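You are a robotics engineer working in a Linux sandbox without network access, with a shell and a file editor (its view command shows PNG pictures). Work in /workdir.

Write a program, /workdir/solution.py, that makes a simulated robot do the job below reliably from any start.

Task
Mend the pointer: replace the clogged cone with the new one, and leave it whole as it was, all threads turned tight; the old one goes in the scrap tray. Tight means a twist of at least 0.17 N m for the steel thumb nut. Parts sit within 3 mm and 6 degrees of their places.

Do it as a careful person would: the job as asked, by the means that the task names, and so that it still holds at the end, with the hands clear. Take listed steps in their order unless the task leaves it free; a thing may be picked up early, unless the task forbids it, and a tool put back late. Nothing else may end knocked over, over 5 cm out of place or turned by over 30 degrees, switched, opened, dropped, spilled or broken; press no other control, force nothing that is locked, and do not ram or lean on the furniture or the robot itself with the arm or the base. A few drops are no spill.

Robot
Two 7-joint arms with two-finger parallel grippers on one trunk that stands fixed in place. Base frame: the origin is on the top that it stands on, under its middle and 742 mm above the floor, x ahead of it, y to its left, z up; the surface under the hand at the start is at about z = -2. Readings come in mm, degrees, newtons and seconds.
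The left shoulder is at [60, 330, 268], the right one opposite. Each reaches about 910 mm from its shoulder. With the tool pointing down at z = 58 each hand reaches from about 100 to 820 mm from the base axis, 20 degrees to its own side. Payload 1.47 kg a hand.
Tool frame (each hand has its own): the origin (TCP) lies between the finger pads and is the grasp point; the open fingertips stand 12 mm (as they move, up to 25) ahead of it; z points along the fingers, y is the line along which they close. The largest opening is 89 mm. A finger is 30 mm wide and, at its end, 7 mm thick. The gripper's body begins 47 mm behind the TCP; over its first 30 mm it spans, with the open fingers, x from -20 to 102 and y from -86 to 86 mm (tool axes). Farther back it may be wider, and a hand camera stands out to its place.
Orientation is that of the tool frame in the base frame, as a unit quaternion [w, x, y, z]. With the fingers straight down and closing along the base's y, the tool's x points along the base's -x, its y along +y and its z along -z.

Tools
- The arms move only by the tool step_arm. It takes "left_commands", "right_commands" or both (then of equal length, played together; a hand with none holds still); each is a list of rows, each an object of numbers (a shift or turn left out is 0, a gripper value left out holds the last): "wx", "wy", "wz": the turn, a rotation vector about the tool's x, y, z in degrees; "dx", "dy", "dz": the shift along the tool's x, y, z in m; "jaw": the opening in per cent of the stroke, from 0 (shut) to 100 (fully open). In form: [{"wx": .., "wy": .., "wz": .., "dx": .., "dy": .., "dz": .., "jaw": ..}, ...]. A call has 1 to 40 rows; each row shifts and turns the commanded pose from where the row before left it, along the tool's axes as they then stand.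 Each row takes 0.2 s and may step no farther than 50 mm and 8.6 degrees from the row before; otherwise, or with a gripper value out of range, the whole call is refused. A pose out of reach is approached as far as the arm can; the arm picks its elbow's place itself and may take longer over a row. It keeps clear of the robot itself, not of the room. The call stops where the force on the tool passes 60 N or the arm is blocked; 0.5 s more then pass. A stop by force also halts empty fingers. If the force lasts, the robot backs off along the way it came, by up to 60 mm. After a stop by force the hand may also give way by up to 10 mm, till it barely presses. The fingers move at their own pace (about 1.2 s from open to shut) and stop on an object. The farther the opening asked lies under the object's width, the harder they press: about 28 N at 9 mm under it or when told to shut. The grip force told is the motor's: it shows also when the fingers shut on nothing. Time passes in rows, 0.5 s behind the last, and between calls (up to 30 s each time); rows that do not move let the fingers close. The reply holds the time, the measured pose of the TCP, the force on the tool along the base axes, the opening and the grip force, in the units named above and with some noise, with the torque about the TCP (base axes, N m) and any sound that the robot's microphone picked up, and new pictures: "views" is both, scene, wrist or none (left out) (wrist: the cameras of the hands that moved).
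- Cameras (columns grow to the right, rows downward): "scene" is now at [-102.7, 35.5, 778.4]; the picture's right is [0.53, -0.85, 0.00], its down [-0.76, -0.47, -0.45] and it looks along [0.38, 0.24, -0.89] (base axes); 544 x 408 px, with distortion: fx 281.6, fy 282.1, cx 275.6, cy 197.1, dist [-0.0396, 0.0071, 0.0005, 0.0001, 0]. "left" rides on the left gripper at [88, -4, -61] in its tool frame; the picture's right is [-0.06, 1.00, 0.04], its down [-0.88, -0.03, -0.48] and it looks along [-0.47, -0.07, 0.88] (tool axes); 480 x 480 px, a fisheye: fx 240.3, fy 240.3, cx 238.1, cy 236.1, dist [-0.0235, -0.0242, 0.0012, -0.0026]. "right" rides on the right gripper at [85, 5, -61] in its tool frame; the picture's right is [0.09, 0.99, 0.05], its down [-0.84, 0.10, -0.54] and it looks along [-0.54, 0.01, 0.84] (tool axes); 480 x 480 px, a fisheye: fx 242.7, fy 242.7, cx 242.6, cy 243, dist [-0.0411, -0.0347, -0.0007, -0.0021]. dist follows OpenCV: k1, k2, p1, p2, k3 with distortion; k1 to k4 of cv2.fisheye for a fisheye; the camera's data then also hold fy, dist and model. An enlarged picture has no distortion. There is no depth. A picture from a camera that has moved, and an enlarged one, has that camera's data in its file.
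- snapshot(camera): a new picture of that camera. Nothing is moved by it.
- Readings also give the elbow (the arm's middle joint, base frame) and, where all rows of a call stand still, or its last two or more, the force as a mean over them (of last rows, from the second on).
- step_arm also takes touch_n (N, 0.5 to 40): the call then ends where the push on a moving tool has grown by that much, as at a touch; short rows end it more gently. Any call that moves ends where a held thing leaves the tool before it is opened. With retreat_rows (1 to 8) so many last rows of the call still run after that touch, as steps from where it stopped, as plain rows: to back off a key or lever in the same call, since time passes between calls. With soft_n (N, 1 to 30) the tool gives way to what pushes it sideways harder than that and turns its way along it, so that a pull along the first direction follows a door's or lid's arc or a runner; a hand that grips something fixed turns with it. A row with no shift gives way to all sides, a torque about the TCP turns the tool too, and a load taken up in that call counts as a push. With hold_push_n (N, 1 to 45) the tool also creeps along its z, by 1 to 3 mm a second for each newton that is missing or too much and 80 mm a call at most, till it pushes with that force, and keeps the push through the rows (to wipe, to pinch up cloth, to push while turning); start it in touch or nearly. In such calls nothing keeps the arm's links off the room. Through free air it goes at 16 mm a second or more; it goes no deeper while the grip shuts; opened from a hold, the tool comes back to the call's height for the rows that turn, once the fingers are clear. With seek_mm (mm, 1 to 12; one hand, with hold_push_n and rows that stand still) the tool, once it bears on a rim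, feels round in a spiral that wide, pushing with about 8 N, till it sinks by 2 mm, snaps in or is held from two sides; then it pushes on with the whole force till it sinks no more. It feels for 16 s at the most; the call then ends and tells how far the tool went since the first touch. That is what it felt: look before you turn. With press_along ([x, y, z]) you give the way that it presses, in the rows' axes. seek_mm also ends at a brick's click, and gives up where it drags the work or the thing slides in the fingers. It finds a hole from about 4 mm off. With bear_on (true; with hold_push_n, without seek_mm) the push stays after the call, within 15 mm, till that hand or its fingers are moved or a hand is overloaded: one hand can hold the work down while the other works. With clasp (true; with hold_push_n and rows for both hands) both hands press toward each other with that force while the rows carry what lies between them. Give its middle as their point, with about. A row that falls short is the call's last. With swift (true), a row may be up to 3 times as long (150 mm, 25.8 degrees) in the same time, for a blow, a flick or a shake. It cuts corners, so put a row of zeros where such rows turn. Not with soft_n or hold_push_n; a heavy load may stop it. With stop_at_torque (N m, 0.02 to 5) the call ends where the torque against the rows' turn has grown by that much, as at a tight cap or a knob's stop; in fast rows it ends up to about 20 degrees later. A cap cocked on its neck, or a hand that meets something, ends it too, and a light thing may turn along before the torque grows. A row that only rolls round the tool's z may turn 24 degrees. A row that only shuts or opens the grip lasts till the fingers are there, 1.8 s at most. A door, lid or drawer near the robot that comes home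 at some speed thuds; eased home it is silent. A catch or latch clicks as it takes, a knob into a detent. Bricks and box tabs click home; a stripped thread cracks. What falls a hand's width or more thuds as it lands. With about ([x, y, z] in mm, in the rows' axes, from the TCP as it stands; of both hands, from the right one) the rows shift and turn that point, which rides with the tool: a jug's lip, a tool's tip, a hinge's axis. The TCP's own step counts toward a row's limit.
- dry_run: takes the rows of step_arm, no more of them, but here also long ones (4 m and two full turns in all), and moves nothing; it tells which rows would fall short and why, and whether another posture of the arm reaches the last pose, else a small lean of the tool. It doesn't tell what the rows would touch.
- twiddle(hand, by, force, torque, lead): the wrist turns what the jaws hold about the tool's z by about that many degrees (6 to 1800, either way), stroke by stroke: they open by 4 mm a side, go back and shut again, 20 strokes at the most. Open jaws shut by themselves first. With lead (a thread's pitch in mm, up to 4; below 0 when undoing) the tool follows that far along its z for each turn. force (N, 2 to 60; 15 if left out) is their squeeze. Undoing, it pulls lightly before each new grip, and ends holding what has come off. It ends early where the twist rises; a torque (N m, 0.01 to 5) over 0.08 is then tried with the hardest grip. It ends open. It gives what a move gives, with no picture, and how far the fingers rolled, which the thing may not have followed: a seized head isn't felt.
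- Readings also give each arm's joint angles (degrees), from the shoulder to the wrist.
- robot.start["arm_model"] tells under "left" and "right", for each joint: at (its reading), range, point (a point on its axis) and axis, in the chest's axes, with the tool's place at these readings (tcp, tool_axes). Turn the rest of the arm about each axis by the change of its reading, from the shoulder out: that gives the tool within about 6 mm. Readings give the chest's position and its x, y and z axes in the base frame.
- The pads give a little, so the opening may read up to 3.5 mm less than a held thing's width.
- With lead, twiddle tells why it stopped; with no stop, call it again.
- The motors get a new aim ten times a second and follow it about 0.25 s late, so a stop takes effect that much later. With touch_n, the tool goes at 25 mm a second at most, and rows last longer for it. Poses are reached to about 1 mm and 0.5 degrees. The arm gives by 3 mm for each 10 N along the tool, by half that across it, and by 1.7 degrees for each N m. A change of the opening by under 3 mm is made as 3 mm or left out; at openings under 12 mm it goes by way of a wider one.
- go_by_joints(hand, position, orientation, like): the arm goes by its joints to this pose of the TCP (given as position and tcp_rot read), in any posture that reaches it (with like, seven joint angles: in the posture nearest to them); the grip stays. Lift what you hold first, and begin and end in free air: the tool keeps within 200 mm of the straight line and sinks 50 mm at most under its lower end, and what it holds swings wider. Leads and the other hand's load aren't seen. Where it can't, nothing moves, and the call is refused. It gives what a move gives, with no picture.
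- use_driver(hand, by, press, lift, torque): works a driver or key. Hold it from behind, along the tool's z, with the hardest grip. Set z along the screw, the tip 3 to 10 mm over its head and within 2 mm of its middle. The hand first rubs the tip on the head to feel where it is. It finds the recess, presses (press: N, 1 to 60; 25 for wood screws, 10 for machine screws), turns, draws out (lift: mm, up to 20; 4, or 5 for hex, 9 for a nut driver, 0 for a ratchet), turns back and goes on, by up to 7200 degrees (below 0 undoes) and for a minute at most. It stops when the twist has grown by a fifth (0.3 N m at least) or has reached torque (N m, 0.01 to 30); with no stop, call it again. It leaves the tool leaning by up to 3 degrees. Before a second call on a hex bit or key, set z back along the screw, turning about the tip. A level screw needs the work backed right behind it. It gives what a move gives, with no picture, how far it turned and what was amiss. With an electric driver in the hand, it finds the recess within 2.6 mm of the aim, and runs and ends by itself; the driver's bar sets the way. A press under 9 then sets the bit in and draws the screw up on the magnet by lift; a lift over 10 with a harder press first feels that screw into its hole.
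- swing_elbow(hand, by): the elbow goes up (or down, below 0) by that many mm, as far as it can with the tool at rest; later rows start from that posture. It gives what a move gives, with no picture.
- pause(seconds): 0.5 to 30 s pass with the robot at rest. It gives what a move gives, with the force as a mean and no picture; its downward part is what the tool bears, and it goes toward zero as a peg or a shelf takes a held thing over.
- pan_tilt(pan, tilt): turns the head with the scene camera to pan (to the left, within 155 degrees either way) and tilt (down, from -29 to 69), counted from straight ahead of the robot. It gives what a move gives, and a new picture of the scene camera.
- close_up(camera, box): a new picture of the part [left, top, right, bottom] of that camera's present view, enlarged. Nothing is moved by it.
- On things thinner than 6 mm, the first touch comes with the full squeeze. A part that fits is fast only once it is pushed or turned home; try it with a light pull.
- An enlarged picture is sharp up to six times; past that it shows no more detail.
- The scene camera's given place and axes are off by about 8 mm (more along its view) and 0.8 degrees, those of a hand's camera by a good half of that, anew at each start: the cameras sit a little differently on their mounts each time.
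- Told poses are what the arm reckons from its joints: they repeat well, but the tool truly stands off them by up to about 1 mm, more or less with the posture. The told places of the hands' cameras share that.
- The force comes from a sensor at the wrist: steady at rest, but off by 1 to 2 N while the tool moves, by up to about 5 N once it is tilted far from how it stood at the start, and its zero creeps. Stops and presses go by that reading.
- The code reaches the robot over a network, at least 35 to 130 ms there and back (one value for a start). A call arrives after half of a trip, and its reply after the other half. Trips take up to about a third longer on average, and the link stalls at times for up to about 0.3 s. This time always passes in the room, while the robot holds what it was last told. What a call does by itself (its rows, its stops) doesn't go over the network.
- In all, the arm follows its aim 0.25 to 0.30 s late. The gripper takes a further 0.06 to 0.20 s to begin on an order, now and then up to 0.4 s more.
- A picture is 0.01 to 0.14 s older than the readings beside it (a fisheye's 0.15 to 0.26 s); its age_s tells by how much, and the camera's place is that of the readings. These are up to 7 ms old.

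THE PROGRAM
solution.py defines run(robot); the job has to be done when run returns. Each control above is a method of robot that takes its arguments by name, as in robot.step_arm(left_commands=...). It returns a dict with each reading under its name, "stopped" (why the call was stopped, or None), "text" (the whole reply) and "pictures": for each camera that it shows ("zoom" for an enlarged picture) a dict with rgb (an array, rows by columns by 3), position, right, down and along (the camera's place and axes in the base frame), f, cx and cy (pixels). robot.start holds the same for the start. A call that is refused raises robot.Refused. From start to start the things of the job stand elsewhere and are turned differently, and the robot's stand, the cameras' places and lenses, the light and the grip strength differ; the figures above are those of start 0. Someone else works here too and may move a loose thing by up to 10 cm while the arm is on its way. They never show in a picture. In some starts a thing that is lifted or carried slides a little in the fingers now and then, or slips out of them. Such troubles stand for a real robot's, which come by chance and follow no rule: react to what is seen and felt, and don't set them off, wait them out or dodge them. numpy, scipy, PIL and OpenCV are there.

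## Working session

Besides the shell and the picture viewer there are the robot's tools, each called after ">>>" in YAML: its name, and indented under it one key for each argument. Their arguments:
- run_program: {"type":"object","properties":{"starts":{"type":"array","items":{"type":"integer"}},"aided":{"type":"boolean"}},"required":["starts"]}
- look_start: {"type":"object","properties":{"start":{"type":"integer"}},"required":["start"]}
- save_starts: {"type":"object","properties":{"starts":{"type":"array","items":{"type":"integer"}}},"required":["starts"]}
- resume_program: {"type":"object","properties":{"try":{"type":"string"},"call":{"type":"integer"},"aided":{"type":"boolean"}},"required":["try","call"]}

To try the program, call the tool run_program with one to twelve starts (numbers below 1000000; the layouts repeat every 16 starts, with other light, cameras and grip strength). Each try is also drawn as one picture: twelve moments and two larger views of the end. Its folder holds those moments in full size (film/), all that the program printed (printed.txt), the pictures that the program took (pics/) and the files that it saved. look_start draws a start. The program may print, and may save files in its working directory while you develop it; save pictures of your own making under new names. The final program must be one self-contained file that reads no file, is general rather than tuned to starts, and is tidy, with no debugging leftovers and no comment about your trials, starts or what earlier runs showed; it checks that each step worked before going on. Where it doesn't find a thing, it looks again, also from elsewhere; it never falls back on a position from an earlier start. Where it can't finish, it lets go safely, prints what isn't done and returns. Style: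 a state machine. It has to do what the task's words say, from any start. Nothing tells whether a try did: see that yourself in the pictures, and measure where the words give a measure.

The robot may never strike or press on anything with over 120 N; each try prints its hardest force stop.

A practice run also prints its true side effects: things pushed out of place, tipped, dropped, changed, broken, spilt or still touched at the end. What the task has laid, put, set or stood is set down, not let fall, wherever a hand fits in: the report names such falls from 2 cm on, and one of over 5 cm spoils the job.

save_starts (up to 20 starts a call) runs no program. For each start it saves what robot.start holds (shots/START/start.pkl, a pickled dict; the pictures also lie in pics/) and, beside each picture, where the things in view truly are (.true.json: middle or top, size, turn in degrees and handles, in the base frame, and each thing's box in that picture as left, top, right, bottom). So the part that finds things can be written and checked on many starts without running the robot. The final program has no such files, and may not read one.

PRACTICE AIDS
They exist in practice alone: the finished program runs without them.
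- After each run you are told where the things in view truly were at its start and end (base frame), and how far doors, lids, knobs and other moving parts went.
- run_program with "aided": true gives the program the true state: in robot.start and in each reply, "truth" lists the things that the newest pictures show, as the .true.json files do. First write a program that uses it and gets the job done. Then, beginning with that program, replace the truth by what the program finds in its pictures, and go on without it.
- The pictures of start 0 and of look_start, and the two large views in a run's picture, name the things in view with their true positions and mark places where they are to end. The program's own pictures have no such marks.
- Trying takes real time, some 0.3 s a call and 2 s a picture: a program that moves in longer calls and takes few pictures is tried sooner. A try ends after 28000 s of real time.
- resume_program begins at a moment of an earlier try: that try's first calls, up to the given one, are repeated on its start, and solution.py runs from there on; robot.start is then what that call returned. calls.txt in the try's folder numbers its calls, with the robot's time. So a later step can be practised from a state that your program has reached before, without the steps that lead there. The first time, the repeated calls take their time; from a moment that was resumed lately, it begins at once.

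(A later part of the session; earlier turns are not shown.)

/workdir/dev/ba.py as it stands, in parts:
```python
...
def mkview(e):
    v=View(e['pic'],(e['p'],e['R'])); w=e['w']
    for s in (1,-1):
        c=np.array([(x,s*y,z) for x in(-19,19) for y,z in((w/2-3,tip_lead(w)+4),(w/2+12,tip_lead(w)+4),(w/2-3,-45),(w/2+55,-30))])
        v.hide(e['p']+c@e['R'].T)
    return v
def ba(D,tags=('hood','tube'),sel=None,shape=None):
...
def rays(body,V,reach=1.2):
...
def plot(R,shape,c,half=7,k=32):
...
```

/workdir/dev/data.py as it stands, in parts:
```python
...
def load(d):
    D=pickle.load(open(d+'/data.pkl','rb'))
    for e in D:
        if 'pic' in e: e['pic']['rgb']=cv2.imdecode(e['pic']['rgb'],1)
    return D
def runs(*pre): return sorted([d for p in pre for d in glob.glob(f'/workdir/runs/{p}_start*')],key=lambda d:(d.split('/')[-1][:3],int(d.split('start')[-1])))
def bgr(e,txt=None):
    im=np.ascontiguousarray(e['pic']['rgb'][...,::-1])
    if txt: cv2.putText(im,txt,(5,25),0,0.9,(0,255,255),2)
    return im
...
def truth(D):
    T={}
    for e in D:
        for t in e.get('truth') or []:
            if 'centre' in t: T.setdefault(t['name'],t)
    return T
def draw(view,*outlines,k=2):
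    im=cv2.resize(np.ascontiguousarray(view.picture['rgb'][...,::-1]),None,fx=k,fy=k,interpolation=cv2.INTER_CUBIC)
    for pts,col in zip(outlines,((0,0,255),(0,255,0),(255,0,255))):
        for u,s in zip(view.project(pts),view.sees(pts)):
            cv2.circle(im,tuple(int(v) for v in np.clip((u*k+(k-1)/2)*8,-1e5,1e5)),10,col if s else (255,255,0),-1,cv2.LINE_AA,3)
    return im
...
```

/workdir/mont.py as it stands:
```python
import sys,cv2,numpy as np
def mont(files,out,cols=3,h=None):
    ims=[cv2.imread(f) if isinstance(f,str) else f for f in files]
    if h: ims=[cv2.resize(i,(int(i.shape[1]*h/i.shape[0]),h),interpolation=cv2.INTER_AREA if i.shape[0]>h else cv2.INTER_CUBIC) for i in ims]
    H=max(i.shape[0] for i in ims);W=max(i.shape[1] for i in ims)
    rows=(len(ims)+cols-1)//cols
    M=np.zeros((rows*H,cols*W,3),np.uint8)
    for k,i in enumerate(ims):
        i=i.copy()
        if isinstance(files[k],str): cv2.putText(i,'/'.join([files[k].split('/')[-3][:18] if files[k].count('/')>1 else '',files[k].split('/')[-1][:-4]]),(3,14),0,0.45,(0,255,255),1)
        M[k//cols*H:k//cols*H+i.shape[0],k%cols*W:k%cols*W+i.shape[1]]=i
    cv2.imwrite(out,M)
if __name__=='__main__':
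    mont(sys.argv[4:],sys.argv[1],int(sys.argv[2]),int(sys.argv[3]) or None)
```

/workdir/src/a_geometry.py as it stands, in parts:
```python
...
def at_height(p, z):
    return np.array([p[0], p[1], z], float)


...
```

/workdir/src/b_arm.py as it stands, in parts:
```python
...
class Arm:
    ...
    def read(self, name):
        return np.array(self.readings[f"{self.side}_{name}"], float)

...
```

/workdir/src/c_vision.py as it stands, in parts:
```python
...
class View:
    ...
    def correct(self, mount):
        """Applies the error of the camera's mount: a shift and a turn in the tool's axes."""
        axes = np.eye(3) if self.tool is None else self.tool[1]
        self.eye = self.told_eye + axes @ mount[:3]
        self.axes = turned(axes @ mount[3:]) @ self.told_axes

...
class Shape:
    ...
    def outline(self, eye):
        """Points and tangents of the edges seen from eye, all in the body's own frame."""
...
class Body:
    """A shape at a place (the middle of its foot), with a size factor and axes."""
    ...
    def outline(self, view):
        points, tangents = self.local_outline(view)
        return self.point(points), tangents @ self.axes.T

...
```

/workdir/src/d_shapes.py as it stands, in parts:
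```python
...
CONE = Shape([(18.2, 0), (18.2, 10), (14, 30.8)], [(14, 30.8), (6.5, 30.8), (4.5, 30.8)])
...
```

```bash
cd /workdir && cat src/c_vision.py src/d_shapes.py dev/data.py dev/ba.py
```

```text
# ---------------------------------------------------------------- pictures

class View:
    """A picture with its camera; tool is the pose of the hand that carries the camera."""

    def __init__(self, picture, tool=None):
        self.picture, self.tool = picture, tool
        self.told_eye = np.array(picture["position"], float)
        self.told_axes = np.stack([picture[k] for k in ("right", "down", "along")], 1)
        self.correct(np.zeros(6))
        self.tones = np.log(cv2.GaussianBlur(np.float32(picture["rgb"]), (0, 0), 0.8) + 25)
        self.clear = np.zeros(self.tones.shape[:2], np.uint8)
        self.clear[3:-3, 3:-3] = 1
        if picture.get("model") == "fisheye":
            rows, columns = np.indices(self.clear.shape)
            rim = 0.47 * min(self.clear.shape)
            self.clear[np.hypot(columns - picture["cx"], rows - picture["cy"]) > rim] = 0
        self.fields = {}

    def correct(self, mount):
        """Applies the error of the camera's mount: a shift and a turn in the tool's axes."""
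        axes = np.eye(3) if self.tool is None else self.tool[1]
        self.eye = self.told_eye + axes @ mount[:3]
        self.axes = turned(axes @ mount[3:]) @ self.told_axes

    def project(self, points):
        x, y, z = np.moveaxis((points - self.eye) @ self.axes, -1, 0)
        picture = self.picture
        k = picture.get("dist")
        if picture.get("model") == "fisheye":
            r = np.hypot(x, y) + 1e-9
            angle = np.minimum(np.arctan2(r, z), 1.3)
            gain = angle * np.polyval([k[3], k[2], k[1], k[0], 1], angle ** 2) / r
        else:
            gain = 1 / np.maximum(z, 1)
            if k is not None:
                gain = gain * np.polyval([k[1], k[0], 1], np.minimum((x * x + y * y) * gain ** 2, 3))
        return np.stack([picture["f"] * x * gain + picture["cx"],
                         picture.get("fy", picture["f"]) * y * gain + picture["cy"]], -1) - 0.5

    def pixels_per_mm(self, point):
        return self.picture["f"] / np.linalg.norm(point - self.eye)

    def hide(self, corners):
        """Marks what lies behind a convex body as unseen."""
        outline = cv2.convexHull(np.int32(np.clip(self.project(corners), -2e4, 2e4)))
        cv2.fillConvexPoly(self.clear, outline, 0)

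    def pick(self, image, pixels):
        """The image's values at the nearest pixels; the border stands for all outside."""
        height, width = self.clear.shape
        columns = np.clip(pixels[..., 0] + 0.5, 0, width - 1).astype(int)
        rows = np.clip(pixels[..., 1] + 0.5, 0, height - 1).astype(int)
        return image[rows, columns]

    def sees(self, points):
        return self.pick(self.clear, self.project(points)) > 0

    def tone(self, points):
        """Median log colour at some points."""
        return np.median(self.pick(self.tones, self.project(points)), axis=0)

    def normals(self, points, tangents):
        along = self.project(points + 0.1 * tangents) - self.project(points)
        along /= np.linalg.norm(along, axis=-1, keepdims=True) + 1e-9
        return along[..., ::-1] * [1, -1]

    def field(self, slack):
        """Edge directions as doubled angles, of size near 1 within slack pixels of any edge."""
        slack = max(0.5, round(2 * slack) / 2)
        if slack not in self.fields:
            smooth = cv2.GaussianBlur(self.tones, (0, 0), 0.6 * slack)
            gradient = (cv2.Sobel(smooth, -1, 1, 0) + 1j * cv2.Sobel(smooth, -1, 0, 1)) / 8
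            floor = (0.035 / np.hypot(0.6 * slack, 1.2)) ** 2
            self.fields[slack] = (gradient ** 2).sum(2) / ((np.abs(gradient) ** 2).sum(2) + floor)
        return self.fields[slack]

    def agreement(self, points, tangents, shifts, slack_mm):
        """For each shift of an outline: how well it lies on edges (0 to 1), and the share seen."""
        normals = self.normals(points, tangents)
        pixels = self.project(points + shifts[:, None])
        field = self.field(slack_mm * self.pixels_per_mm(points.mean(0)))
        seen = self.pick(self.clear, pixels)
        match = (self.pick(field, pixels) * (normals[:, 0] - 1j * normals[:, 1]) ** 2).real
        return (match * seen).mean(1), seen.mean(1)

    def edges_near(self, points, tangents, reach):
        """The picture's edges within reach pixels of an outline: pixels, normals, which exist."""
        pixels, normals = self.project(points), self.normals(points, tangents)
        steps = np.arange(-np.ceil(reach) - 1, np.ceil(reach) + 1.1, 0.5)
        line = pixels[:, None] + steps[:, None] * normals[:, None]
        beside = (normals[:, ::-1] * [1, -1])[:, None]
        tones = sum(cv2.remap(self.tones, np.float32(line + k * beside), None, cv2.INTER_CUBIC,
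                              borderMode=cv2.BORDER_REPLICATE) for k in (-1.5, 0, 1.5)) / 3
        light = np.exp(tones - tones.mean(1, keepdims=True))
        slope = np.linalg.norm(light[:, 2:] - light[:, :-2], axis=2)
        before, here, after = slope[:, :-2], slope[:, 1:-1], slope[:, 2:]
        peaks = (here >= before) & (here > after) & (here > 0.018)
        merit = peaks * np.sqrt(here) / (1 + (steps[2:-2] / reach) ** 2)
        best = np.arange(len(points)), merit.argmax(1)
        bend = np.minimum(before[best] - 2 * here[best] + after[best], -1e-9)
        offset = steps[2:-2][best[1]] + np.clip((before[best] - after[best]) / bend / 4, -0.3, 0.3)
        found = (merit[best] > 0) & (self.pick(self.clear, pixels) > 0)
        return pixels + offset[:, None] * normals, normals, found


class Shape:
    """A body of revolution: its profile (radius, height) and the circles that show as edges."""

    def __init__(self, profile, creases=()):
        self.profile = np.array(profile, float)
        self.creases = np.array(creases, float).reshape(-1, 2)
        self.radius, self.height = self.profile.max(0)

    def under(self, other, seat):
        """This body with another one set on it at the height seat."""
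        lift, top = [0, seat], seat + other.height
        own = self.profile
        below = (own[:, 1] < seat) | ((own[:, 1] == seat) & (own[:, 0] > other.profile[0, 0]))
        profile = [own[below], other.profile + lift]
        if self.height > top:
            profile += [[(np.interp(top, own[:, 1], own[:, 0]), top)], own[own[:, 1] > top]]
        shown = (self.creases[:, 1] <= seat) | (self.creases[:, 1] > top)
        return Shape(np.vstack(profile), np.vstack([self.creases[shown], other.creases + lift]))

    def outline(self, eye):
        """Points and tangents of the edges seen from eye, all in the body's own frame."""
        profile = np.vstack([(0, 0), self.profile, (0, self.height)])
        run = np.diff(profile, axis=0)
        far, toward = np.hypot(eye[0], eye[1]) + 1e-6, azimuth(eye)
        # A band of the surface faces the eye where gain * cos(angle from the eye) > bound.
        gain = run[:, 1] * far
        bound = run[:, 1] * profile[:-1, 0] + run[:, 0] * (eye[2] - profile[:-1, 1])
        angles = np.arange(3.75, 360, 7.5)
        faces = gain[:, None] * np.cos(np.radians(angles)) > bound[:, None]
        circles = {tuple(corner): angles[faces[i] != faces[i + 1]]
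                   for i, corner in enumerate(self.profile)}
        circles.update({tuple(crease): angles for crease in self.creases})
        points = [r * heading(toward + a) + z * UP for (r, z), a in circles.items()]
        tangents = [heading(toward + a + 90) for a in circles.values()]
        for i in np.flatnonzero(np.abs(bound) < np.abs(gain)):
            length = np.linalg.norm(run[i])
            count = int(length / 2.5 + 0.5)
            along = profile[i] + (np.arange(count)[:, None] + 0.5) / max(count, 1) * run[i]
            for side in (1, -1):
                out = heading(toward + side * np.degrees(np.arccos(bound[i] / gain[i])))
                points.append(along @ [out, UP])
                tangents.append(np.tile(run[i] @ [out, UP] / length, (count, 1)))
        points, tangents = np.vstack(points), np.vstack(tangents)
        rays = (eye - points) / np.linalg.norm(eye - points, axis=1, keepdims=True)
        path = points[:, None] + np.arange(0, self.height + self.radius, 1.5)[:, None] * rays[:, None]
        girth = np.interp(path[..., 2], *self.profile.T[::-1], left=0, right=0)
        inside = np.hypot(path[..., 0], path[..., 1]) < girth - 0.15
        seen = ~inside[:, 1:].any(1)
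        return points[seen], tangents[seen]


class Body:
    """A shape at a place (the middle of its foot), with a size factor and axes."""

    def __init__(self, shape, place, size=1.0, axes=None):
        self.shape, self.place, self.size = shape, np.array(place, float), size
        self.axes = np.eye(3) if axes is None else axes
        self.support = 0.0

    def point(self, local):
        return self.place + self.size * np.asarray(local) @ self.axes.T

    @property
    def middle(self):
        return self.point(UP * self.shape.height / 2)

    @property
    def top(self):
        return self.point(UP * self.shape.height)

    def local_outline(self, view):
        return self.shape.outline((view.eye - self.place) @ self.axes / self.size)

    def outline(self, view):
        points, tangents = self.local_outline(view)
        return self.point(points), tangents @ self.axes.T

    def changed(self, by):
        """A copy changed by a shift (3), a growth (1) and a turn about its middle (3)."""
        body = Body(self.shape, self.place + by[:3], self.size * (1 + by[3]), self.axes)
        if np.any(by[4:7]):
            middle = body.middle
            body.axes = turned(by[4:7]) @ self.axes
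            body.place += middle - body.middle
        return body

    def moved_to(self, place):
        return Body(self.shape, place, self.size, self.axes)


def fit(body, views, freedom, reaches=(2.0, 1.0, 0.5, 0.4), mount=None):
    """Fits a body's outline to the edges in the views; returns the fitted body.

    The rows of freedom are the changes that are allowed, each as large as it is likely to be:
    seven columns as in Body.changed and, with mount, six more that refine it in place.
    The body's support is the share of its visible outline that lies on edges.
    """
    total = np.zeros(len(freedom))
    for reach in reaches:
        matches = []
        for view in views:
            local, tangents = body.local_outline(view)
            density = view.pixels_per_mm(body.middle)
            pixels, normals, found = view.edges_near(body.point(local), tangents @ body.axes.T,
                                                     max(reach * density, 1.5))
            tolerance = max(0.3 * reach * density, 0.45)
            matches.append((view, local[found], pixels[found], normals[found] / tolerance,
                            max(view.sees(body.point(local)).sum(), 0.4 * len(local))))

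        def misses(step):
            change = step @ freedom
            trial, gaps = body.changed(change), []
            for view, local, pixels, normals, _ in matches:
                if mount is not None:
                    view.correct(mount + change[7:])
                gaps.append(((view.project(trial.point(local)) - pixels) * normals).sum(1))
            return gaps

        gaps = np.concatenate(misses(0 * total))
        slopes = np.stack([(np.concatenate(misses(0.01 * unit)) - gaps) / 0.01
                           for unit in np.eye(len(total))], 1)
        step = 0 * total
        for _ in range(8):
            weighted = slopes.T * 0.25 / (1 + (gaps + slopes @ step) ** 2)
            step = -np.linalg.solve(weighted @ slopes + np.eye(len(total)), weighted @ gaps + total)
        supports = [(np.abs(gap) < 2).sum() / match[-1] for gap, match in zip(misses(step), matches)]
        total += step
        body = body.changed(step @ freedom)
        body.support = min(supports)
        if mount is not None:
            mount += (step @ freedom)[7:]
    return body


# Shapes in mm at size 1; the real size is measured.
BASE = Shape([(47.5, 0), (47.9, 2.5), (47.9, 12), (38.4, 21), (24, 21), (24, 27.5), (22.5, 29), (4, 29),
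              (4, 85.8), (2.8, 87)], [(22.5, 29), (2.8, 87)])
HOOD = Shape([(27, 0), (27, 71.5), (26.5, 73.7), (25, 75.4), (23, 76)], [(27, 0)])
CONE = Shape([(18.2, 0), (18.2, 10), (14, 30.8)], [(14, 30.8), (6.5, 30.8), (4.5, 30.8)])
COLLAR = Shape([(11.3, 0), (11.3, 14.5), (10.8, 15)], [(10.8, 15), (4.6, 15)])
NUT = Shape([(7.5, 0), (7.5, 5), (12.5, 5), (12.5, 14), (11.3, 15)], [(11.3, 15), (4.2, 15)])
FLANGE = 21.0
POINTER = BASE.under(HOOD, FLANGE)
import pickle,glob,cv2,re,sys,numpy as np
sys.path.insert(0,'/workdir')
from mont import mont
def load(d):
    D=pickle.load(open(d+'/data.pkl','rb'))
    for e in D:
        if 'pic' in e: e['pic']['rgb']=cv2.imdecode(e['pic']['rgb'],1)
    return D
def runs(*pre): return sorted([d for p in pre for d in glob.glob(f'/workdir/runs/{p}_start*')],key=lambda d:(d.split('/')[-1][:3],int(d.split('start')[-1])))
def bgr(e,txt=None):
    im=np.ascontiguousarray(e['pic']['rgb'][...,::-1])
    if txt: cv2.putText(im,txt,(5,25),0,0.9,(0,255,255),2)
    return im
def src(*names):
    import builtins
    return ''.join(open(f).read() for n in names for f in glob.glob(f'/workdir/src/{n}_*.py'))
def truth(D):
    T={}
    for e in D:
        for t in e.get('truth') or []:
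            if 'centre' in t: T.setdefault(t['name'],t)
    return T
def draw(view,*outlines,k=2):
    im=cv2.resize(np.ascontiguousarray(view.picture['rgb'][...,::-1]),None,fx=k,fy=k,interpolation=cv2.INTER_CUBIC)
    for pts,col in zip(outlines,((0,0,255),(0,255,0),(255,0,255))):
        for u,s in zip(view.project(pts),view.sees(pts)):
            cv2.circle(im,tuple(int(v) for v in np.clip((u*k+(k-1)/2)*8,-1e5,1e5)),10,col if s else (255,255,0),-1,cv2.LINE_AA,3)
    return im
np.set_printoptions(precision=2,suppress=True,linewidth=200)
import sys; sys.path.insert(0,'/workdir/dev')
from data import *
exec(src('a','c','d'))
import time
def mkview(e):
    v=View(e['pic'],(e['p'],e['R'])); w=e['w']
    for s in (1,-1):
        c=np.array([(x,s*y,z) for x in(-19,19) for y,z in((w/2-3,tip_lead(w)+4),(w/2+12,tip_lead(w)+4),(w/2-3,-45),(w/2+55,-30))])
        v.hide(e['p']+c@e['R'].T)
    return v
def ba(D,tags=('hood','tube'),sel=None,shape=None):
    T=truth(D); b=T['pointer base']
    V=[mkview(e) for e in D if e['tag'] in tags]
    if sel: V=[V[i] for i in sel]
    body=Body(shape or POINTER,at_height(b['centre'],b['foot_top_z'][0]),1.0); m=np.zeros(6)
    F=np.diag([10,10,0,.03,0,0,0,4,4,4,.5,.5,.5]); F=F[F.any(1)]
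    body=fit(body,V,F,(7,4,2,1,.6,.4,.4),m)
    for v in V: v.correct(m)
    return body,m,V,b
def rays(body,V,reach=1.2):
    out=[]
    for v in V:
        P,Tn=body.outline(v); px,n,f=v.edges_near(P,Tn,reach*v.pixels_per_mm(body.middle)); p=v.picture
        d=np.c_[(px[f]-[p['cx'],p['cy']])/p['f'],np.ones(f.sum())]@v.axes.T; d/=np.linalg.norm(d,axis=1)[:,None]
        t=((P[f]-v.eye)*d).sum(1)[:,None]+np.linspace(-7,7,9)
        Q=(v.eye+t[...,None]*d[:,None]-body.place)@body.axes/body.size
        out.append(np.stack([np.hypot(Q[...,0],Q[...,1]),Q[...,2]],-1))
    return np.vstack(out)
def plot(R,shape,c,half=7,k=32):
    n=2*half*k; acc=np.zeros((n,n),np.float32)
    f=lambda q:np.int32(((q-c)*[1,-1]+half)*k*16)
    for r in R[np.abs(R[:,4]-c).max(1)<half+2]:
        t=np.zeros((n,n),np.uint8); cv2.polylines(t,[f(r)],False,255,1,cv2.LINE_AA,4); acc+=t
    im=cv2.cvtColor(np.uint8(255-255*(acc/max(acc.max(),1))**.7),cv2.COLOR_GRAY2BGR)
    for i in range(-half,half+1):
        u=(i+half)*k; im[:,min(u,n-1),1:]=np.minimum(im[:,min(u,n-1),1:],215); im[min(u,n-1),:,1:]=np.minimum(im[min(u,n-1),:,1:],215)
        if i%2==0: cv2.putText(im,str(c[0]+i),(u,12),0,.4,(200,0,0)); cv2.putText(im,str(c[1]-i),(0,u),0,.4,(200,0,0))
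    cv2.polylines(im,[f(shape.profile)],False,(0,0,255),1,cv2.LINE_AA,4)
    for q in shape.creases: cv2.circle(im,tuple(int(x) for x in f(q)),40,(0,160,0),1,cv2.LINE_AA,4)
    return im
if __name__=='__main__':
    R=[]
    for d in runs('017','018'):
        D=load(d); t=time.time(); body,m,V,b=ba(D); t=time.time()-t
        print(d[-7:],body.place-at_height(b['centre'],b['foot_top_z'][0]),'size %.3f %.3f'%(body.size,(b['size'][0]+b['size'][2])/183),m,'sup %.2f t %.1f'%(body.support,t))
        R.append(rays(body,V))
    R=np.vstack(R)[::3]
    mont([plot(R,POINTER,c) for c in((46,5),(44,15),(27,22),(27,55),(23,93))]+[cv2.resize(draw(V[4],body.outline(V[4])[0]),(448,448),interpolation=cv2.INTER_AREA)],'/tmp/m.png',3)
```

```bash
cd /workdir && cat dev/collect1.py dev/sh1.py dev/ba2.py; ls dev
```

```text
import pickle
np.set_printoptions(precision=1,suppress=True,linewidth=200)
def project(pic,P):
    d=np.asarray(P,float)-pic['position']
    x,y,z=d@pic['right'],d@pic['down'],d@pic['along']
    r=np.hypot(x,y)+1e-12; th=np.arctan2(r,z); k=pic['dist']
    td=th*(1+k[0]*th**2+k[1]*th**4+k[2]*th**6+k[3]*th**8)
    return np.stack([pic['f']*x/r*td+pic['cx'],pic['f']*y/r*td+pic['cy']],-1)
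def run(robot):
    rd=dict(robot.start); L=Arm(robot,'left',rd); R=Arm(robot,'right',rd); out=[]; T={}
    def keep(tag,r):
        tt=r.get('truth'); tt=tt.get('things',tt) if isinstance(tt,dict) else tt
        for t in tt or []:
            if 'centre' in t: T[t['name']]=t
        for k,p in r['pictures'].items():
            out.append(dict(tag=tag,cam=k,pic={**p,'rgb':cv2.imencode('.png',p['rgb'])[1]},p=L.position,R=L.axes,w=L.width,truth=tt))
        return p
    def log(tag): print(tag,rd['t'],L.position-L.aim,L.read('joint angles'),file=open('log.txt','a'))
    def zoom(tag,pic,P,half):
        u=project(pic,P); keep(tag,robot.close_up(camera='left',box=[int(max(0,u[0]-half)),int(max(0,u[1]-half)),int(min(480,u[0]+half)),int(min(480,u[1]+half))]))
    keep('start',robot.start)
    try:
        for a in (L,R): a.move(at_height(a.aim,380))
        R.take_posture(R.foot+300*heading(10)+340*UP,-50,[10,-35,0,130,0,82,-120])
        L.take_posture(L.foot+300*heading(-5)+350*UP,-95,[5,-35,0,130,0,82,90]); log('gbj')
        for az in (12,-25):
            L.play_freely(L.arc_to(L.foot+300*heading(az)+340*UP,az-90)+[{}]); log('survey')
            keep('survey',robot.snapshot(camera='left'))
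        keep('survey',robot.pan_tilt(pan=25,tilt=62))
        h=T['pointer hood']; c=at_height(h['centre'],h['foot_top_z'][1]); r,az=L.polar(c)
        k=T['new cone']; kc=at_height(k['centre'],k['foot_top_z'][1])
        def flip():
            L.play_freely(L.arc_to(L.foot+300*heading(-45)+340*UP,-135))
            L.take_posture(L.foot+230*heading(-45)+320*UP,-135,[55,-27,-8,126,174,-82,-85]); log('flip')
        if r<250: flip()
        m=L.foot+max(r,185)*heading(az)+c[2]*UP
        L.play_freely(L.arc_to(at_height(m,310),az-90))
        L.play_freely(L.arc_to(at_height(m,230),az-90)+[{}]); log('over')
        for roll,dz,dx,dy in ((-90,120,0,0),(-60,30,0,0),(-60,80,-20,0),(-105,30,0,0),(-105,50,60,0),(-150,30,0,0),(-150,80,0,20)):
            ax=downward(az+roll); p=m+dz*UP-dx*ax[:,0]-dy*ax[:,1]
            try: L.play_freely(L.arc_to(p,az+roll)+[{}]); log('view')
            except Trouble as e: print(e,rd['text'][-200:]); continue
            pic=keep('hood_wide',robot.snapshot(camera='left'))
            zoom('hood',pic,c-UP*45,240*75/np.linalg.norm(c-UP*45-pic['position']))
            zoom('tube',pic,c-UP*5,max(40,240*30/np.linalg.norm(c-pic['position'])))
        L.play_freely(L.arc_to(at_height(m,170),az-100)); log('up')
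        r,az=L.polar(kc)
        if r<235 and not L.flipped: 
            L.move(at_height(L.aim,340)); flip()
        for z in (170,135):
            L.play_freely(L.arc_to(at_height(kc,z),az-(130 if r<200 else 50))+[{}]); log('cone')
            pic=keep('cone_wide',robot.snapshot(camera='left'))
            zoom('cone',pic,kc-UP*12,45)
    except Trouble as e: print('TROUBLE',e,rd['text'][-200:])
    pickle.dump(out,open('data.pkl','wb'))
exec(open('/workdir/dev/ba.py').read().split("if __name__")[0])
import json
D=load('/workdir/runs/017_start0'); body,m,V,b=ba(D); print(m,body.size)
M=V[0].tool[1].T@V[0].told_axes; off=V[0].tool[1].T@(V[0].told_eye-V[0].tool[0])
def old(f):
    p=json.load(open(f[:-4]+'.json')); p['rgb']=cv2.imread(f)[...,::-1].copy(); v=View(p); R=v.told_axes@M.T; v.tool=(v.told_eye-R@off,R); v.correct(m); return v
def search(body,v,rad,step):
    g=np.arange(-rad,rad+.1,step); S=np.stack(np.meshgrid(g,g,[0]),-1).reshape(-1,3); a,s=v.agreement(*body.outline(v),S,step); i=a.argmax(); return body.moved_to(body.place+S[i]),a[i]/max(s[i],.1)
ims=[]
S1=BASE.under(CONE,29); S2=S1.under(COLLAR,29+CONE.height); S3=S2.under(NUT,29+CONE.height+COLLAR.height)
for f,sh,p in (('009/114',COLLAR,None),('009/134',CONE,None),('010/145',CONE,(395,312,-2)),('009/137',BASE,(286,284,-2)),('009/098',S2,(286,284,-2)),('008/049',S3,(286,282,-2)),('009/093',NUT,None),('009/118',S1,(286,284,-2))):
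    v=old(f'/workdir/runs/{f[:3]}_start0/pics/{f[4:]}_zoom.png')
    bd=Body(sh,p if p else at_height(v.tool[0],-2),body.size); bd,a=search(bd,v,8,.7); bd=fit(bd,[v],np.diag([3,3,0,0,0,0,0])[:2]); print(f,a,bd.place,bd.support,v.tool[0])
    ims.append(draw(v,bd.outline(v)[0]))
mont(ims,'/tmp/m.png',4,500)
exec(open('/workdir/dev/ba.py').read().split("if __name__")[0])
A=[]
for d in runs('017','018'):
    D=load(d); body,m,V,b=ba(D)
    W=[mkview(e) for e in D if e['tag']=='hood_wide']
    for v in W: v.correct(m)
    o=[]
    for v in V[0::2]+V[1::2]+W:
        f=fit(body,[v],np.diag([3,3,0,0,0,0,0])[:2],(1,.5,.4)); o.append(np.r_[(v.tool[1].T@(f.place-body.place))[:2],f.support])
    o=np.array(o).reshape(3,-1,3)
    if o.shape[1]==7: A.append(o)
    if d[-2:] in('15','55','t0'): print(d[-7:]); print(o[0].T); print(o[1].T)
A=np.array(A); print(len(A))
for i,n in enumerate(('hood','tube','wide')): print(n,'mean',A[:,i].mean(0).T,'sd',A[:,i].std(0).T[:2],sep='\n')
print('hood-tube sd',(A[:,0]-A[:,1]).std((0,1)),'hood-wide',(A[:,0]-A[:,2]).std((0,1)))
ba.py
ba2.py
collect1.py
data.py
e1.py
layouts.py
lib0.py
sh1.py
```

View /workdir/start0/pics/000_scene.png

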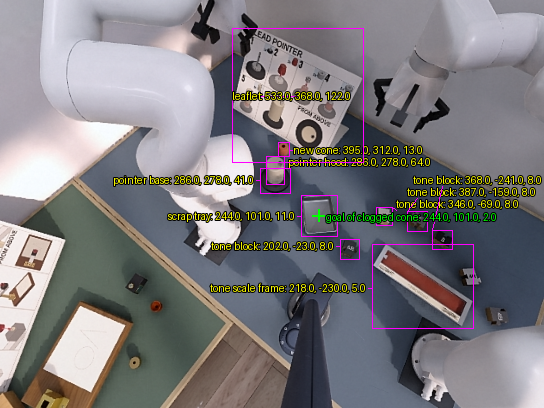

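```bash
cd /workdir && cat > /tmp/a.py <<'E'
import sys; sys.path.insert(0,'/workdir/dev')
from data import *
ims=[]
for d in runs('017')[:12:2]:
    D=load(d)
    for e in D:
        if e['tag']=='survey': ims.append(bgr(e,d[-7:]))
mont(ims,'/tmp/m.png',6,330)
D=load(runs('017')[0])
for k,t in truth(D).items(): print(t)
print({k:(v if k!='rgb' else v.shape) for k,v in D[0]['pic'].items()})
E
python3 /tmp/a.py; cat mont.py; ls runs/017_start0; cat runs/017_start0/log.txt
```

```text
{'name': 'new cone', 'centre': [395.0, 312.0, 13.0], 'size': [36.0, 36.0, 31.0], 'yaw': -89.0, 'tilt': 0, 'foot_top_z': [-2.0, 29.0]}
{'name': 'pointer hood', 'centre': [286.0, 278.0, 64.0], 'size': [54.0, 54.0, 90.0], 'yaw': -79.0, 'tilt': 0, 'foot_top_z': [19.0, 109.0]}
{'name': 'leaflet', 'centre': [533.0, 368.0, 122.0], 'size': [392.0, 180.0, 247.0], 'yaw': -96.0, 'tilt': 0, 'foot_top_z': [-2.0, 245.0]}
{'name': 'tone block', 'centre': [346.0, -69.0, 8.0], 'size': [40.0, 42.0, 20.0], 'yaw': -69.0, 'tilt': 0, 'foot_top_z': [-2.0, 18.0]}
{'name': 'scrap tray', 'centre': [244.0, 101.0, 11.0], 'size': [117.0, 92.0, 27.0], 'yaw': -144.0, 'tilt': 0, 'foot_top_z': [-2.0, 25.0]}
{'name': 'pointer base', 'centre': [286.0, 278.0, 41.0], 'size': [96.0, 96.0, 87.0], 'yaw': -79.0, 'tilt': 0, 'foot_top_z': [-2.0, 85.0]}
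{'name': 'tone scale frame', 'centre': [218.0, -230.0, 5.0], 'size': [259.0, 76.0, 14.0], 'yaw': -96.0, 'tilt': 0, 'foot_top_z': [-2.0, 12.0]}
{'position': array([-102.7,   35.5,  778.4]), 'right': array([ 0.53, -0.85,  0.  ]), 'down': array([-0.76, -0.47, -0.45]), 'along': array([ 0.38,  0.24, -0.89]), 'f': 281.6, 'cx': 275.6, 'cy': 197.1, 'fy': 282.1, 'dist': array([-0.04,  0.01,  0.  ,  0.  ,  0.  ]), 'model': 'radial', 'age_s': 0.095, 'rgb': (408, 544, 3)}
import sys,cv2,numpy as np
def mont(files,out,cols=3,h=None):
    ims=[cv2.imread(f) if isinstance(f,str) else f for f in files]
    if h: ims=[cv2.resize(i,(int(i.shape[1]*h/i.shape[0]),h),interpolation=cv2.INTER_AREA if i.shape[0]>h else cv2.INTER_CUBIC) for i in ims]
    H=max(i.shape[0] for i in ims);W=max(i.shape[1] for i in ims)
    rows=(len(ims)+cols-1)//cols
    M=np.zeros((rows*H,cols*W,3),np.uint8)
    for k,i in enumerate(ims):
        i=i.copy()
        if isinstance(files[k],str): cv2.putText(i,'/'.join([files[k].split('/')[-3][:18] if files[k].count('/')>1 else '',files[k].split('/')[-1][:-4]]),(3,14),0,0.45,(0,255,255),1)
        M[k//cols*H:k//cols*H+i.shape[0],k%cols*W:k%cols*W+i.shape[1]]=i
    cv2.imwrite(out,M)
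if __name__=='__main__':
    mont(sys.argv[4:],sys.argv[1],int(sys.argv[2]),int(sys.argv[3]) or None)
calls.txt
data.pkl
film
film.png
log.txt
pics
printed.txt
solution.py
gbj 7.8 [-0.2  0.  -0.6] [  2.7 -34.4   1.7 127.8   0.8  86.6  88.8]
survey 9.2 [-0.6  0.3 -0.3] [ -5.8 -34.9  -4.5 129.7  -2.5  85.2  92.5]
survey 11.4 [-0.4  0.1  0.1] [ 11.8 -35.4   9.4 129.5   5.2  85.5  84.1]
flip 19.1 [-0.7 -0.4  0. ] [ 64.8 -19.7 -14.  121.  175.2 -78.3 -82.5]
over 22.3 [ 0.1  0.3 -0.5] [ 50.7 -19.5 -29.3 133.8 169.7 -63.8 -75.5]
view 23.4 [ 0.   0.1 -0.5] [ 50.8 -19.4 -29.3 133.9 169.7 -63.6 -75.5]
view 25.4 [-0.1  0.1 -0.7] [ 44.6 -10.3 -28.3 142.7 173.5 -46.6 -51.8]
view 27.1 [-0.1  0.1  0.2] [ 42.7 -18.2 -27.5 140.1 170.3 -56.5 -51.2]
view 29.5 [ 0.3 -0.1  0. ] [ 55.3 -11.4 -37.2 142.6 170.5 -47.1 -92.9]
view 31.1 [-0.1 -0.4  0.2] [ 58.9 -14.3 -25.9 142.5 171.9 -50.8 -79.1]
view 33.6 [0.4 0.  0. ] [  65.6  -13.4  -45.7  142.7  167.1  -47.7 -133.5]
view 35.2 [ 0.3 -0.2  0.2] [  62.1  -22.7  -41.2  140.6  162.6  -58.3 -130.4]
up 37.7 [-0.1 -0.4 -0.1] [ 51.5 -14.7 -32.2 140.1 170.2 -53.  -86.8]
cone 40.2 [0.  0.1 0.3] [ 123.7  -15.8 -111.1  119.1  162.6  -56.6  -31.3]
cone 41.5 [-0.3 -0.1  0.2] [ 128.8  -18.8 -115.5  122.1  158.4  -51.7  -27.3]
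```

View /tmp/m.png

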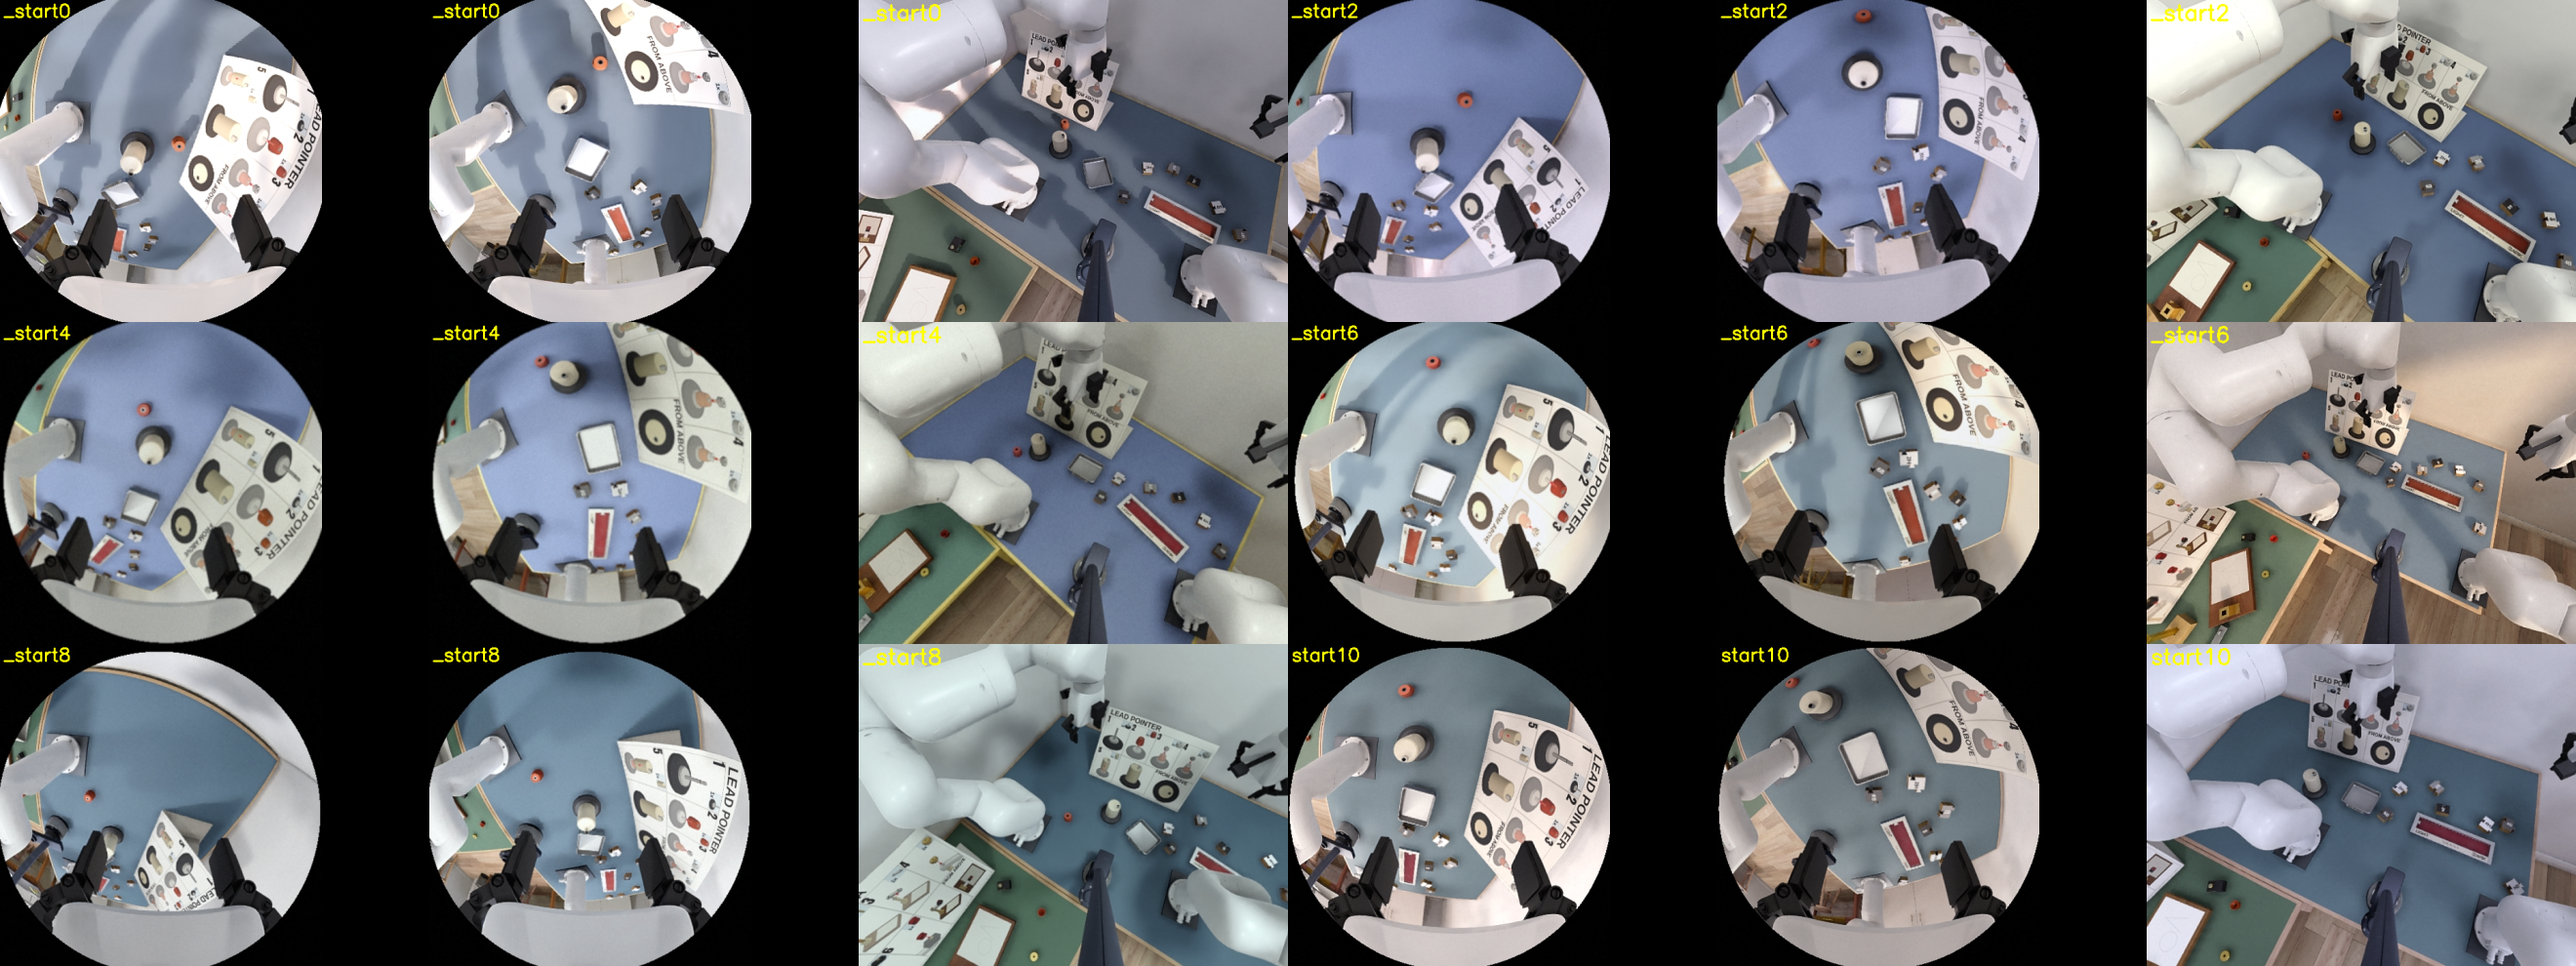

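```bash
cd /workdir && ls runs | head -20; ls runs/002_start0/pics | head -30; ls pics | head; cat runs/009_start0/printed.txt | tail -5
```

```text
002_start0
003_start0
004_start0
006_start0
007_start0
008_start0
009_start0
010_start0
011_start0
012_start0
013_start0
014_start1
014_start5
015_start3
016_start0
016_start5
016_start8
017_start0
017_start1
017_start10
000_left.json
000_left.png
000_right.json
000_right.png
000_scene.json
000_scene.png
001_zoom.json
001_zoom.png
002_zoom.json
002_zoom.png
003_zoom.json
003_zoom.png
004_zoom.json
004_zoom.png
005_zoom.json
005_zoom.png
006_zoom.json
006_zoom.png
007_zoom.json
007_zoom.png
zoom [257.94 223.21] 5.78 times; it has an f, cx and cy of its own
    TRUE [('clogged cone', [291.0, 541.0, 13.0], -78.0, 0, [-2.0, 29.0])]
[move [285.7 283.7 135. ]] t=308.2 p=[285.  283.3 135. ] yaw=-90.1 F=[-0.2, -0.1, 0.2] T=[0.0, -0.03, -0.02] w=54.8 g=0.1 stop= []
zoom [261.33 250.92] 3.72 times; it has an f, cx and cy of its own
    TRUE [('pointer base', [286.0, 284.0, 41.0], -79.0, 0, [-2.0, 85.0])]
```

```bash
cd /workdir && python3 mont.py /tmp/m.png 4 420 runs/002_start0/pics/00[1-8]_zoom.png
```

```text
(no output)
```

View /tmp/m.png

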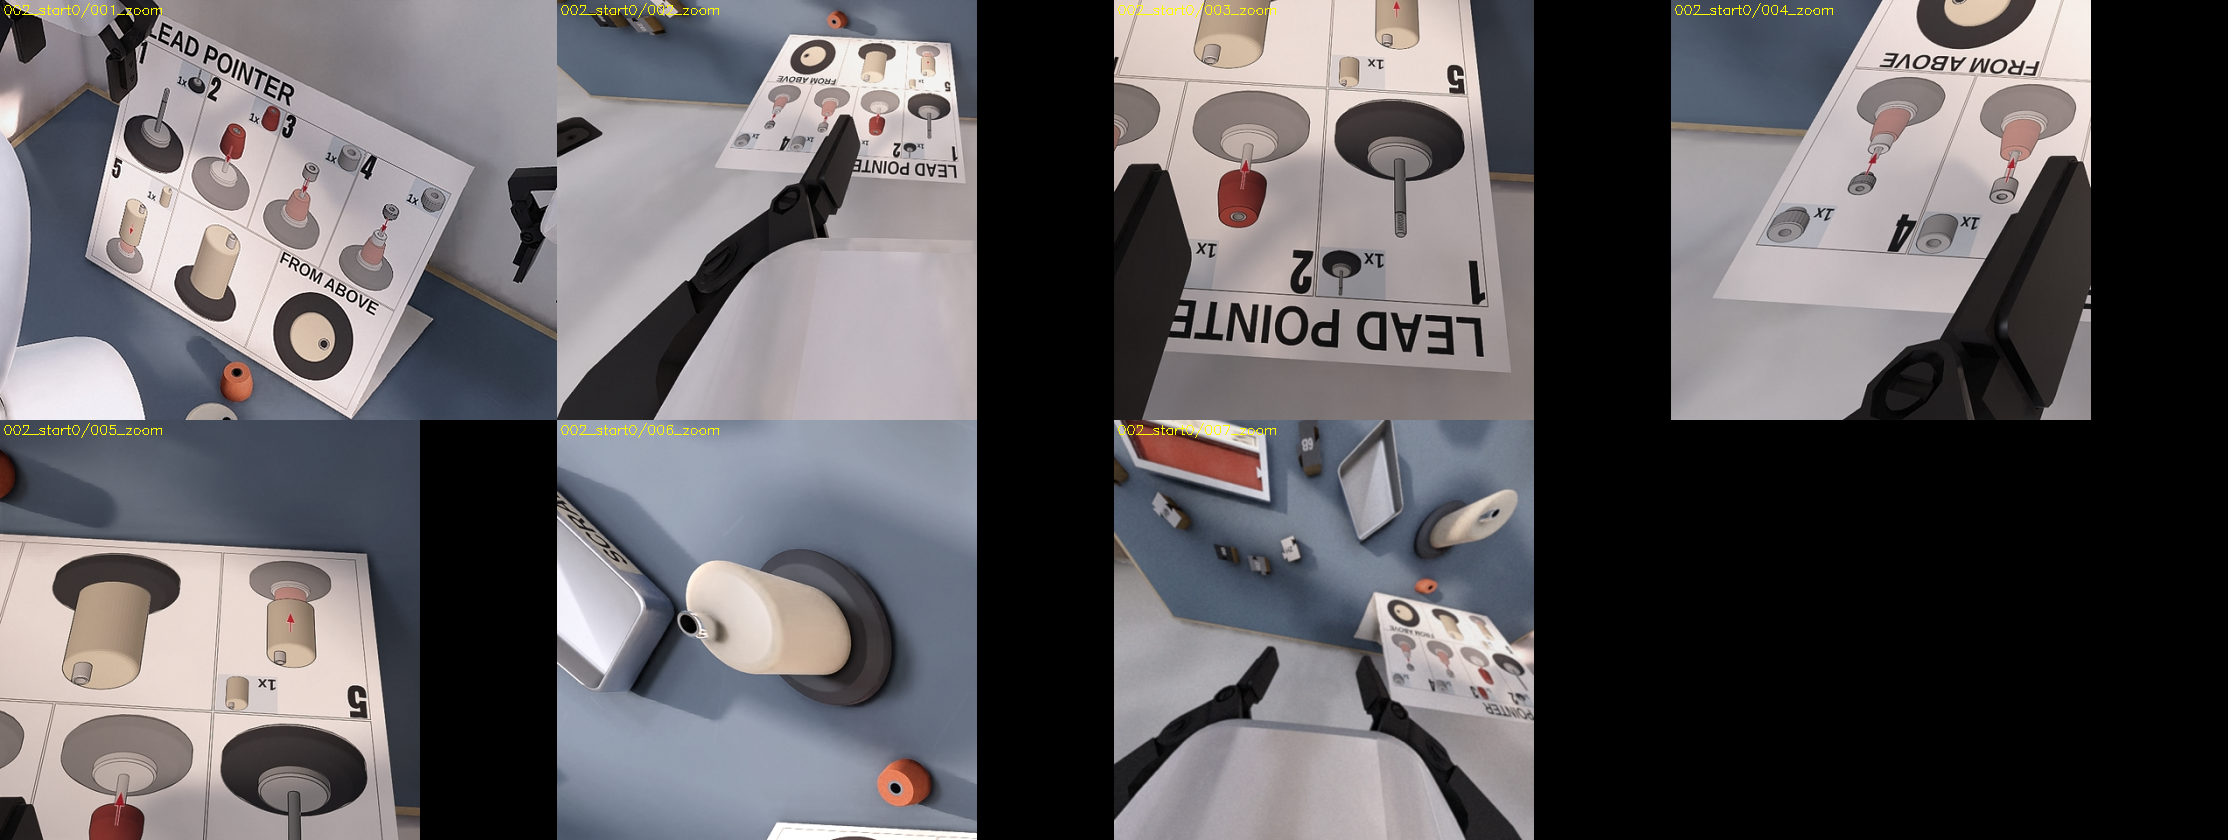

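```bash
cd /workdir && sed -i 's/^CONE = .*/CONE = Shape([(18.2, 0), (18.2, 10), (14.4, 30.4)], [(14.4, 30.4), (6.5, 30.4), (4.25, 30.4)])/' src/d_shapes.py && cat > dev/sh2.py <<'E'
exec(open('/workdir/dev/ba.py').read().split("if __name__")[0])
R=[];ims=[]
for d in runs('017','018'):
    D=load(d); body,m,V,b=ba(D); k=truth(D)['new cone']
    W=[mkview(e) for e in D if e['tag']=='cone']
    if not W: continue
    for v in W: v.correct(m)
    c=Body(CONE,at_height(k['centre'],body.place[2]),body.size)
    c=fit(c,W,np.diag([3,3,0,0,0,0,0])[:2],(3,2,1,.5,.4))
    print(d[-7:],c.place[:2]-k['centre'][:2],'%.2f'%c.support,np.array(k['size'])/body.size, k['tilt'])
    R.append(rays(c,W,1.0)); ims.append(draw(W[-1],c.outline(W[-1])[0]))
R=np.vstack(R)[::2]
mont([plot(R,CONE,c) for c in((17,4),(17,14),(14,28),(6,30))]+[cv2.resize(i,(448,448),interpolation=cv2.INTER_AREA) for i in ims[1:9:2]],'/tmp/m.png',4)
E
python3 dev/sh2.py
```

```text
_start0 [-0.12  0.4 ] 0.71 [36.28 36.28 31.25] 0
_start1 [-1.09 -0.09] 0.72 [36.55 36.55 30.46] 0
_start2 [-0.61 -0.33] 0.66 [36.16 36.16 31.27] 0
_start3 [ 0.51 -0.53] 0.74 [36.59 36.59 30.82] 0
_start4 [0.15 0.06] 0.71 [36.21 36.21 31.03] 0
_start5 [-0.71  0.15] 0.83 [37.05 37.05 30.87] 0
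_start6 [0.49 1.2 ] 0.72 [36.23 36.23 31.05] 0
_start7 [-0.56  0.17] 0.64 [37.14 37.14 31.28] 0
_start8 [0.49 0.09] 0.64 [36.35 36.35 31.16] 0
_start9 [0.79 1.12] 0.69 [36.8  36.8  30.67] 0
start10 [ 0.49 -0.06] 0.63 [36.9  36.9  30.92] 0
start11 [0.97 0.14] 0.52 [36.32 36.32 31.28] 0
start12 [ 0.65 -0.23] 0.67 [36.93 36.93 30.94] 0
start13 [0.37 0.27] 0.80 [36.7  36.7  30.91] 0
start14 [-0.78 -0.14] 0.62 [36.71 36.71 30.91] 0
start15 [-0.69 -0.16] 0.71 [36.43 36.43 30.53] 0
start16 [-0.92  0.16] 0.65 [36.29 36.29 31.25] 0
start21 [-0.15  0.26] 0.83 [37.   37.   30.83] 0
start27 [-0.27 -0.39] 0.73 [36.28 36.28 31.24] 0
start30 [0.45 0.04] 0.64 [36.68 36.68 30.89] 0
start40 [0.15 0.29] 0.71 [36.42 36.42 31.22] 0
start55 [-0.3   0.07] 0.71 [37.04 37.04 31.2 ] 0
start66 [0.79 0.15] 0.72 [36.07 36.07 31.2 ] 0
start83 [ 0.21 -0.02] 0.74 [36.74 36.74 30.94] 0
```

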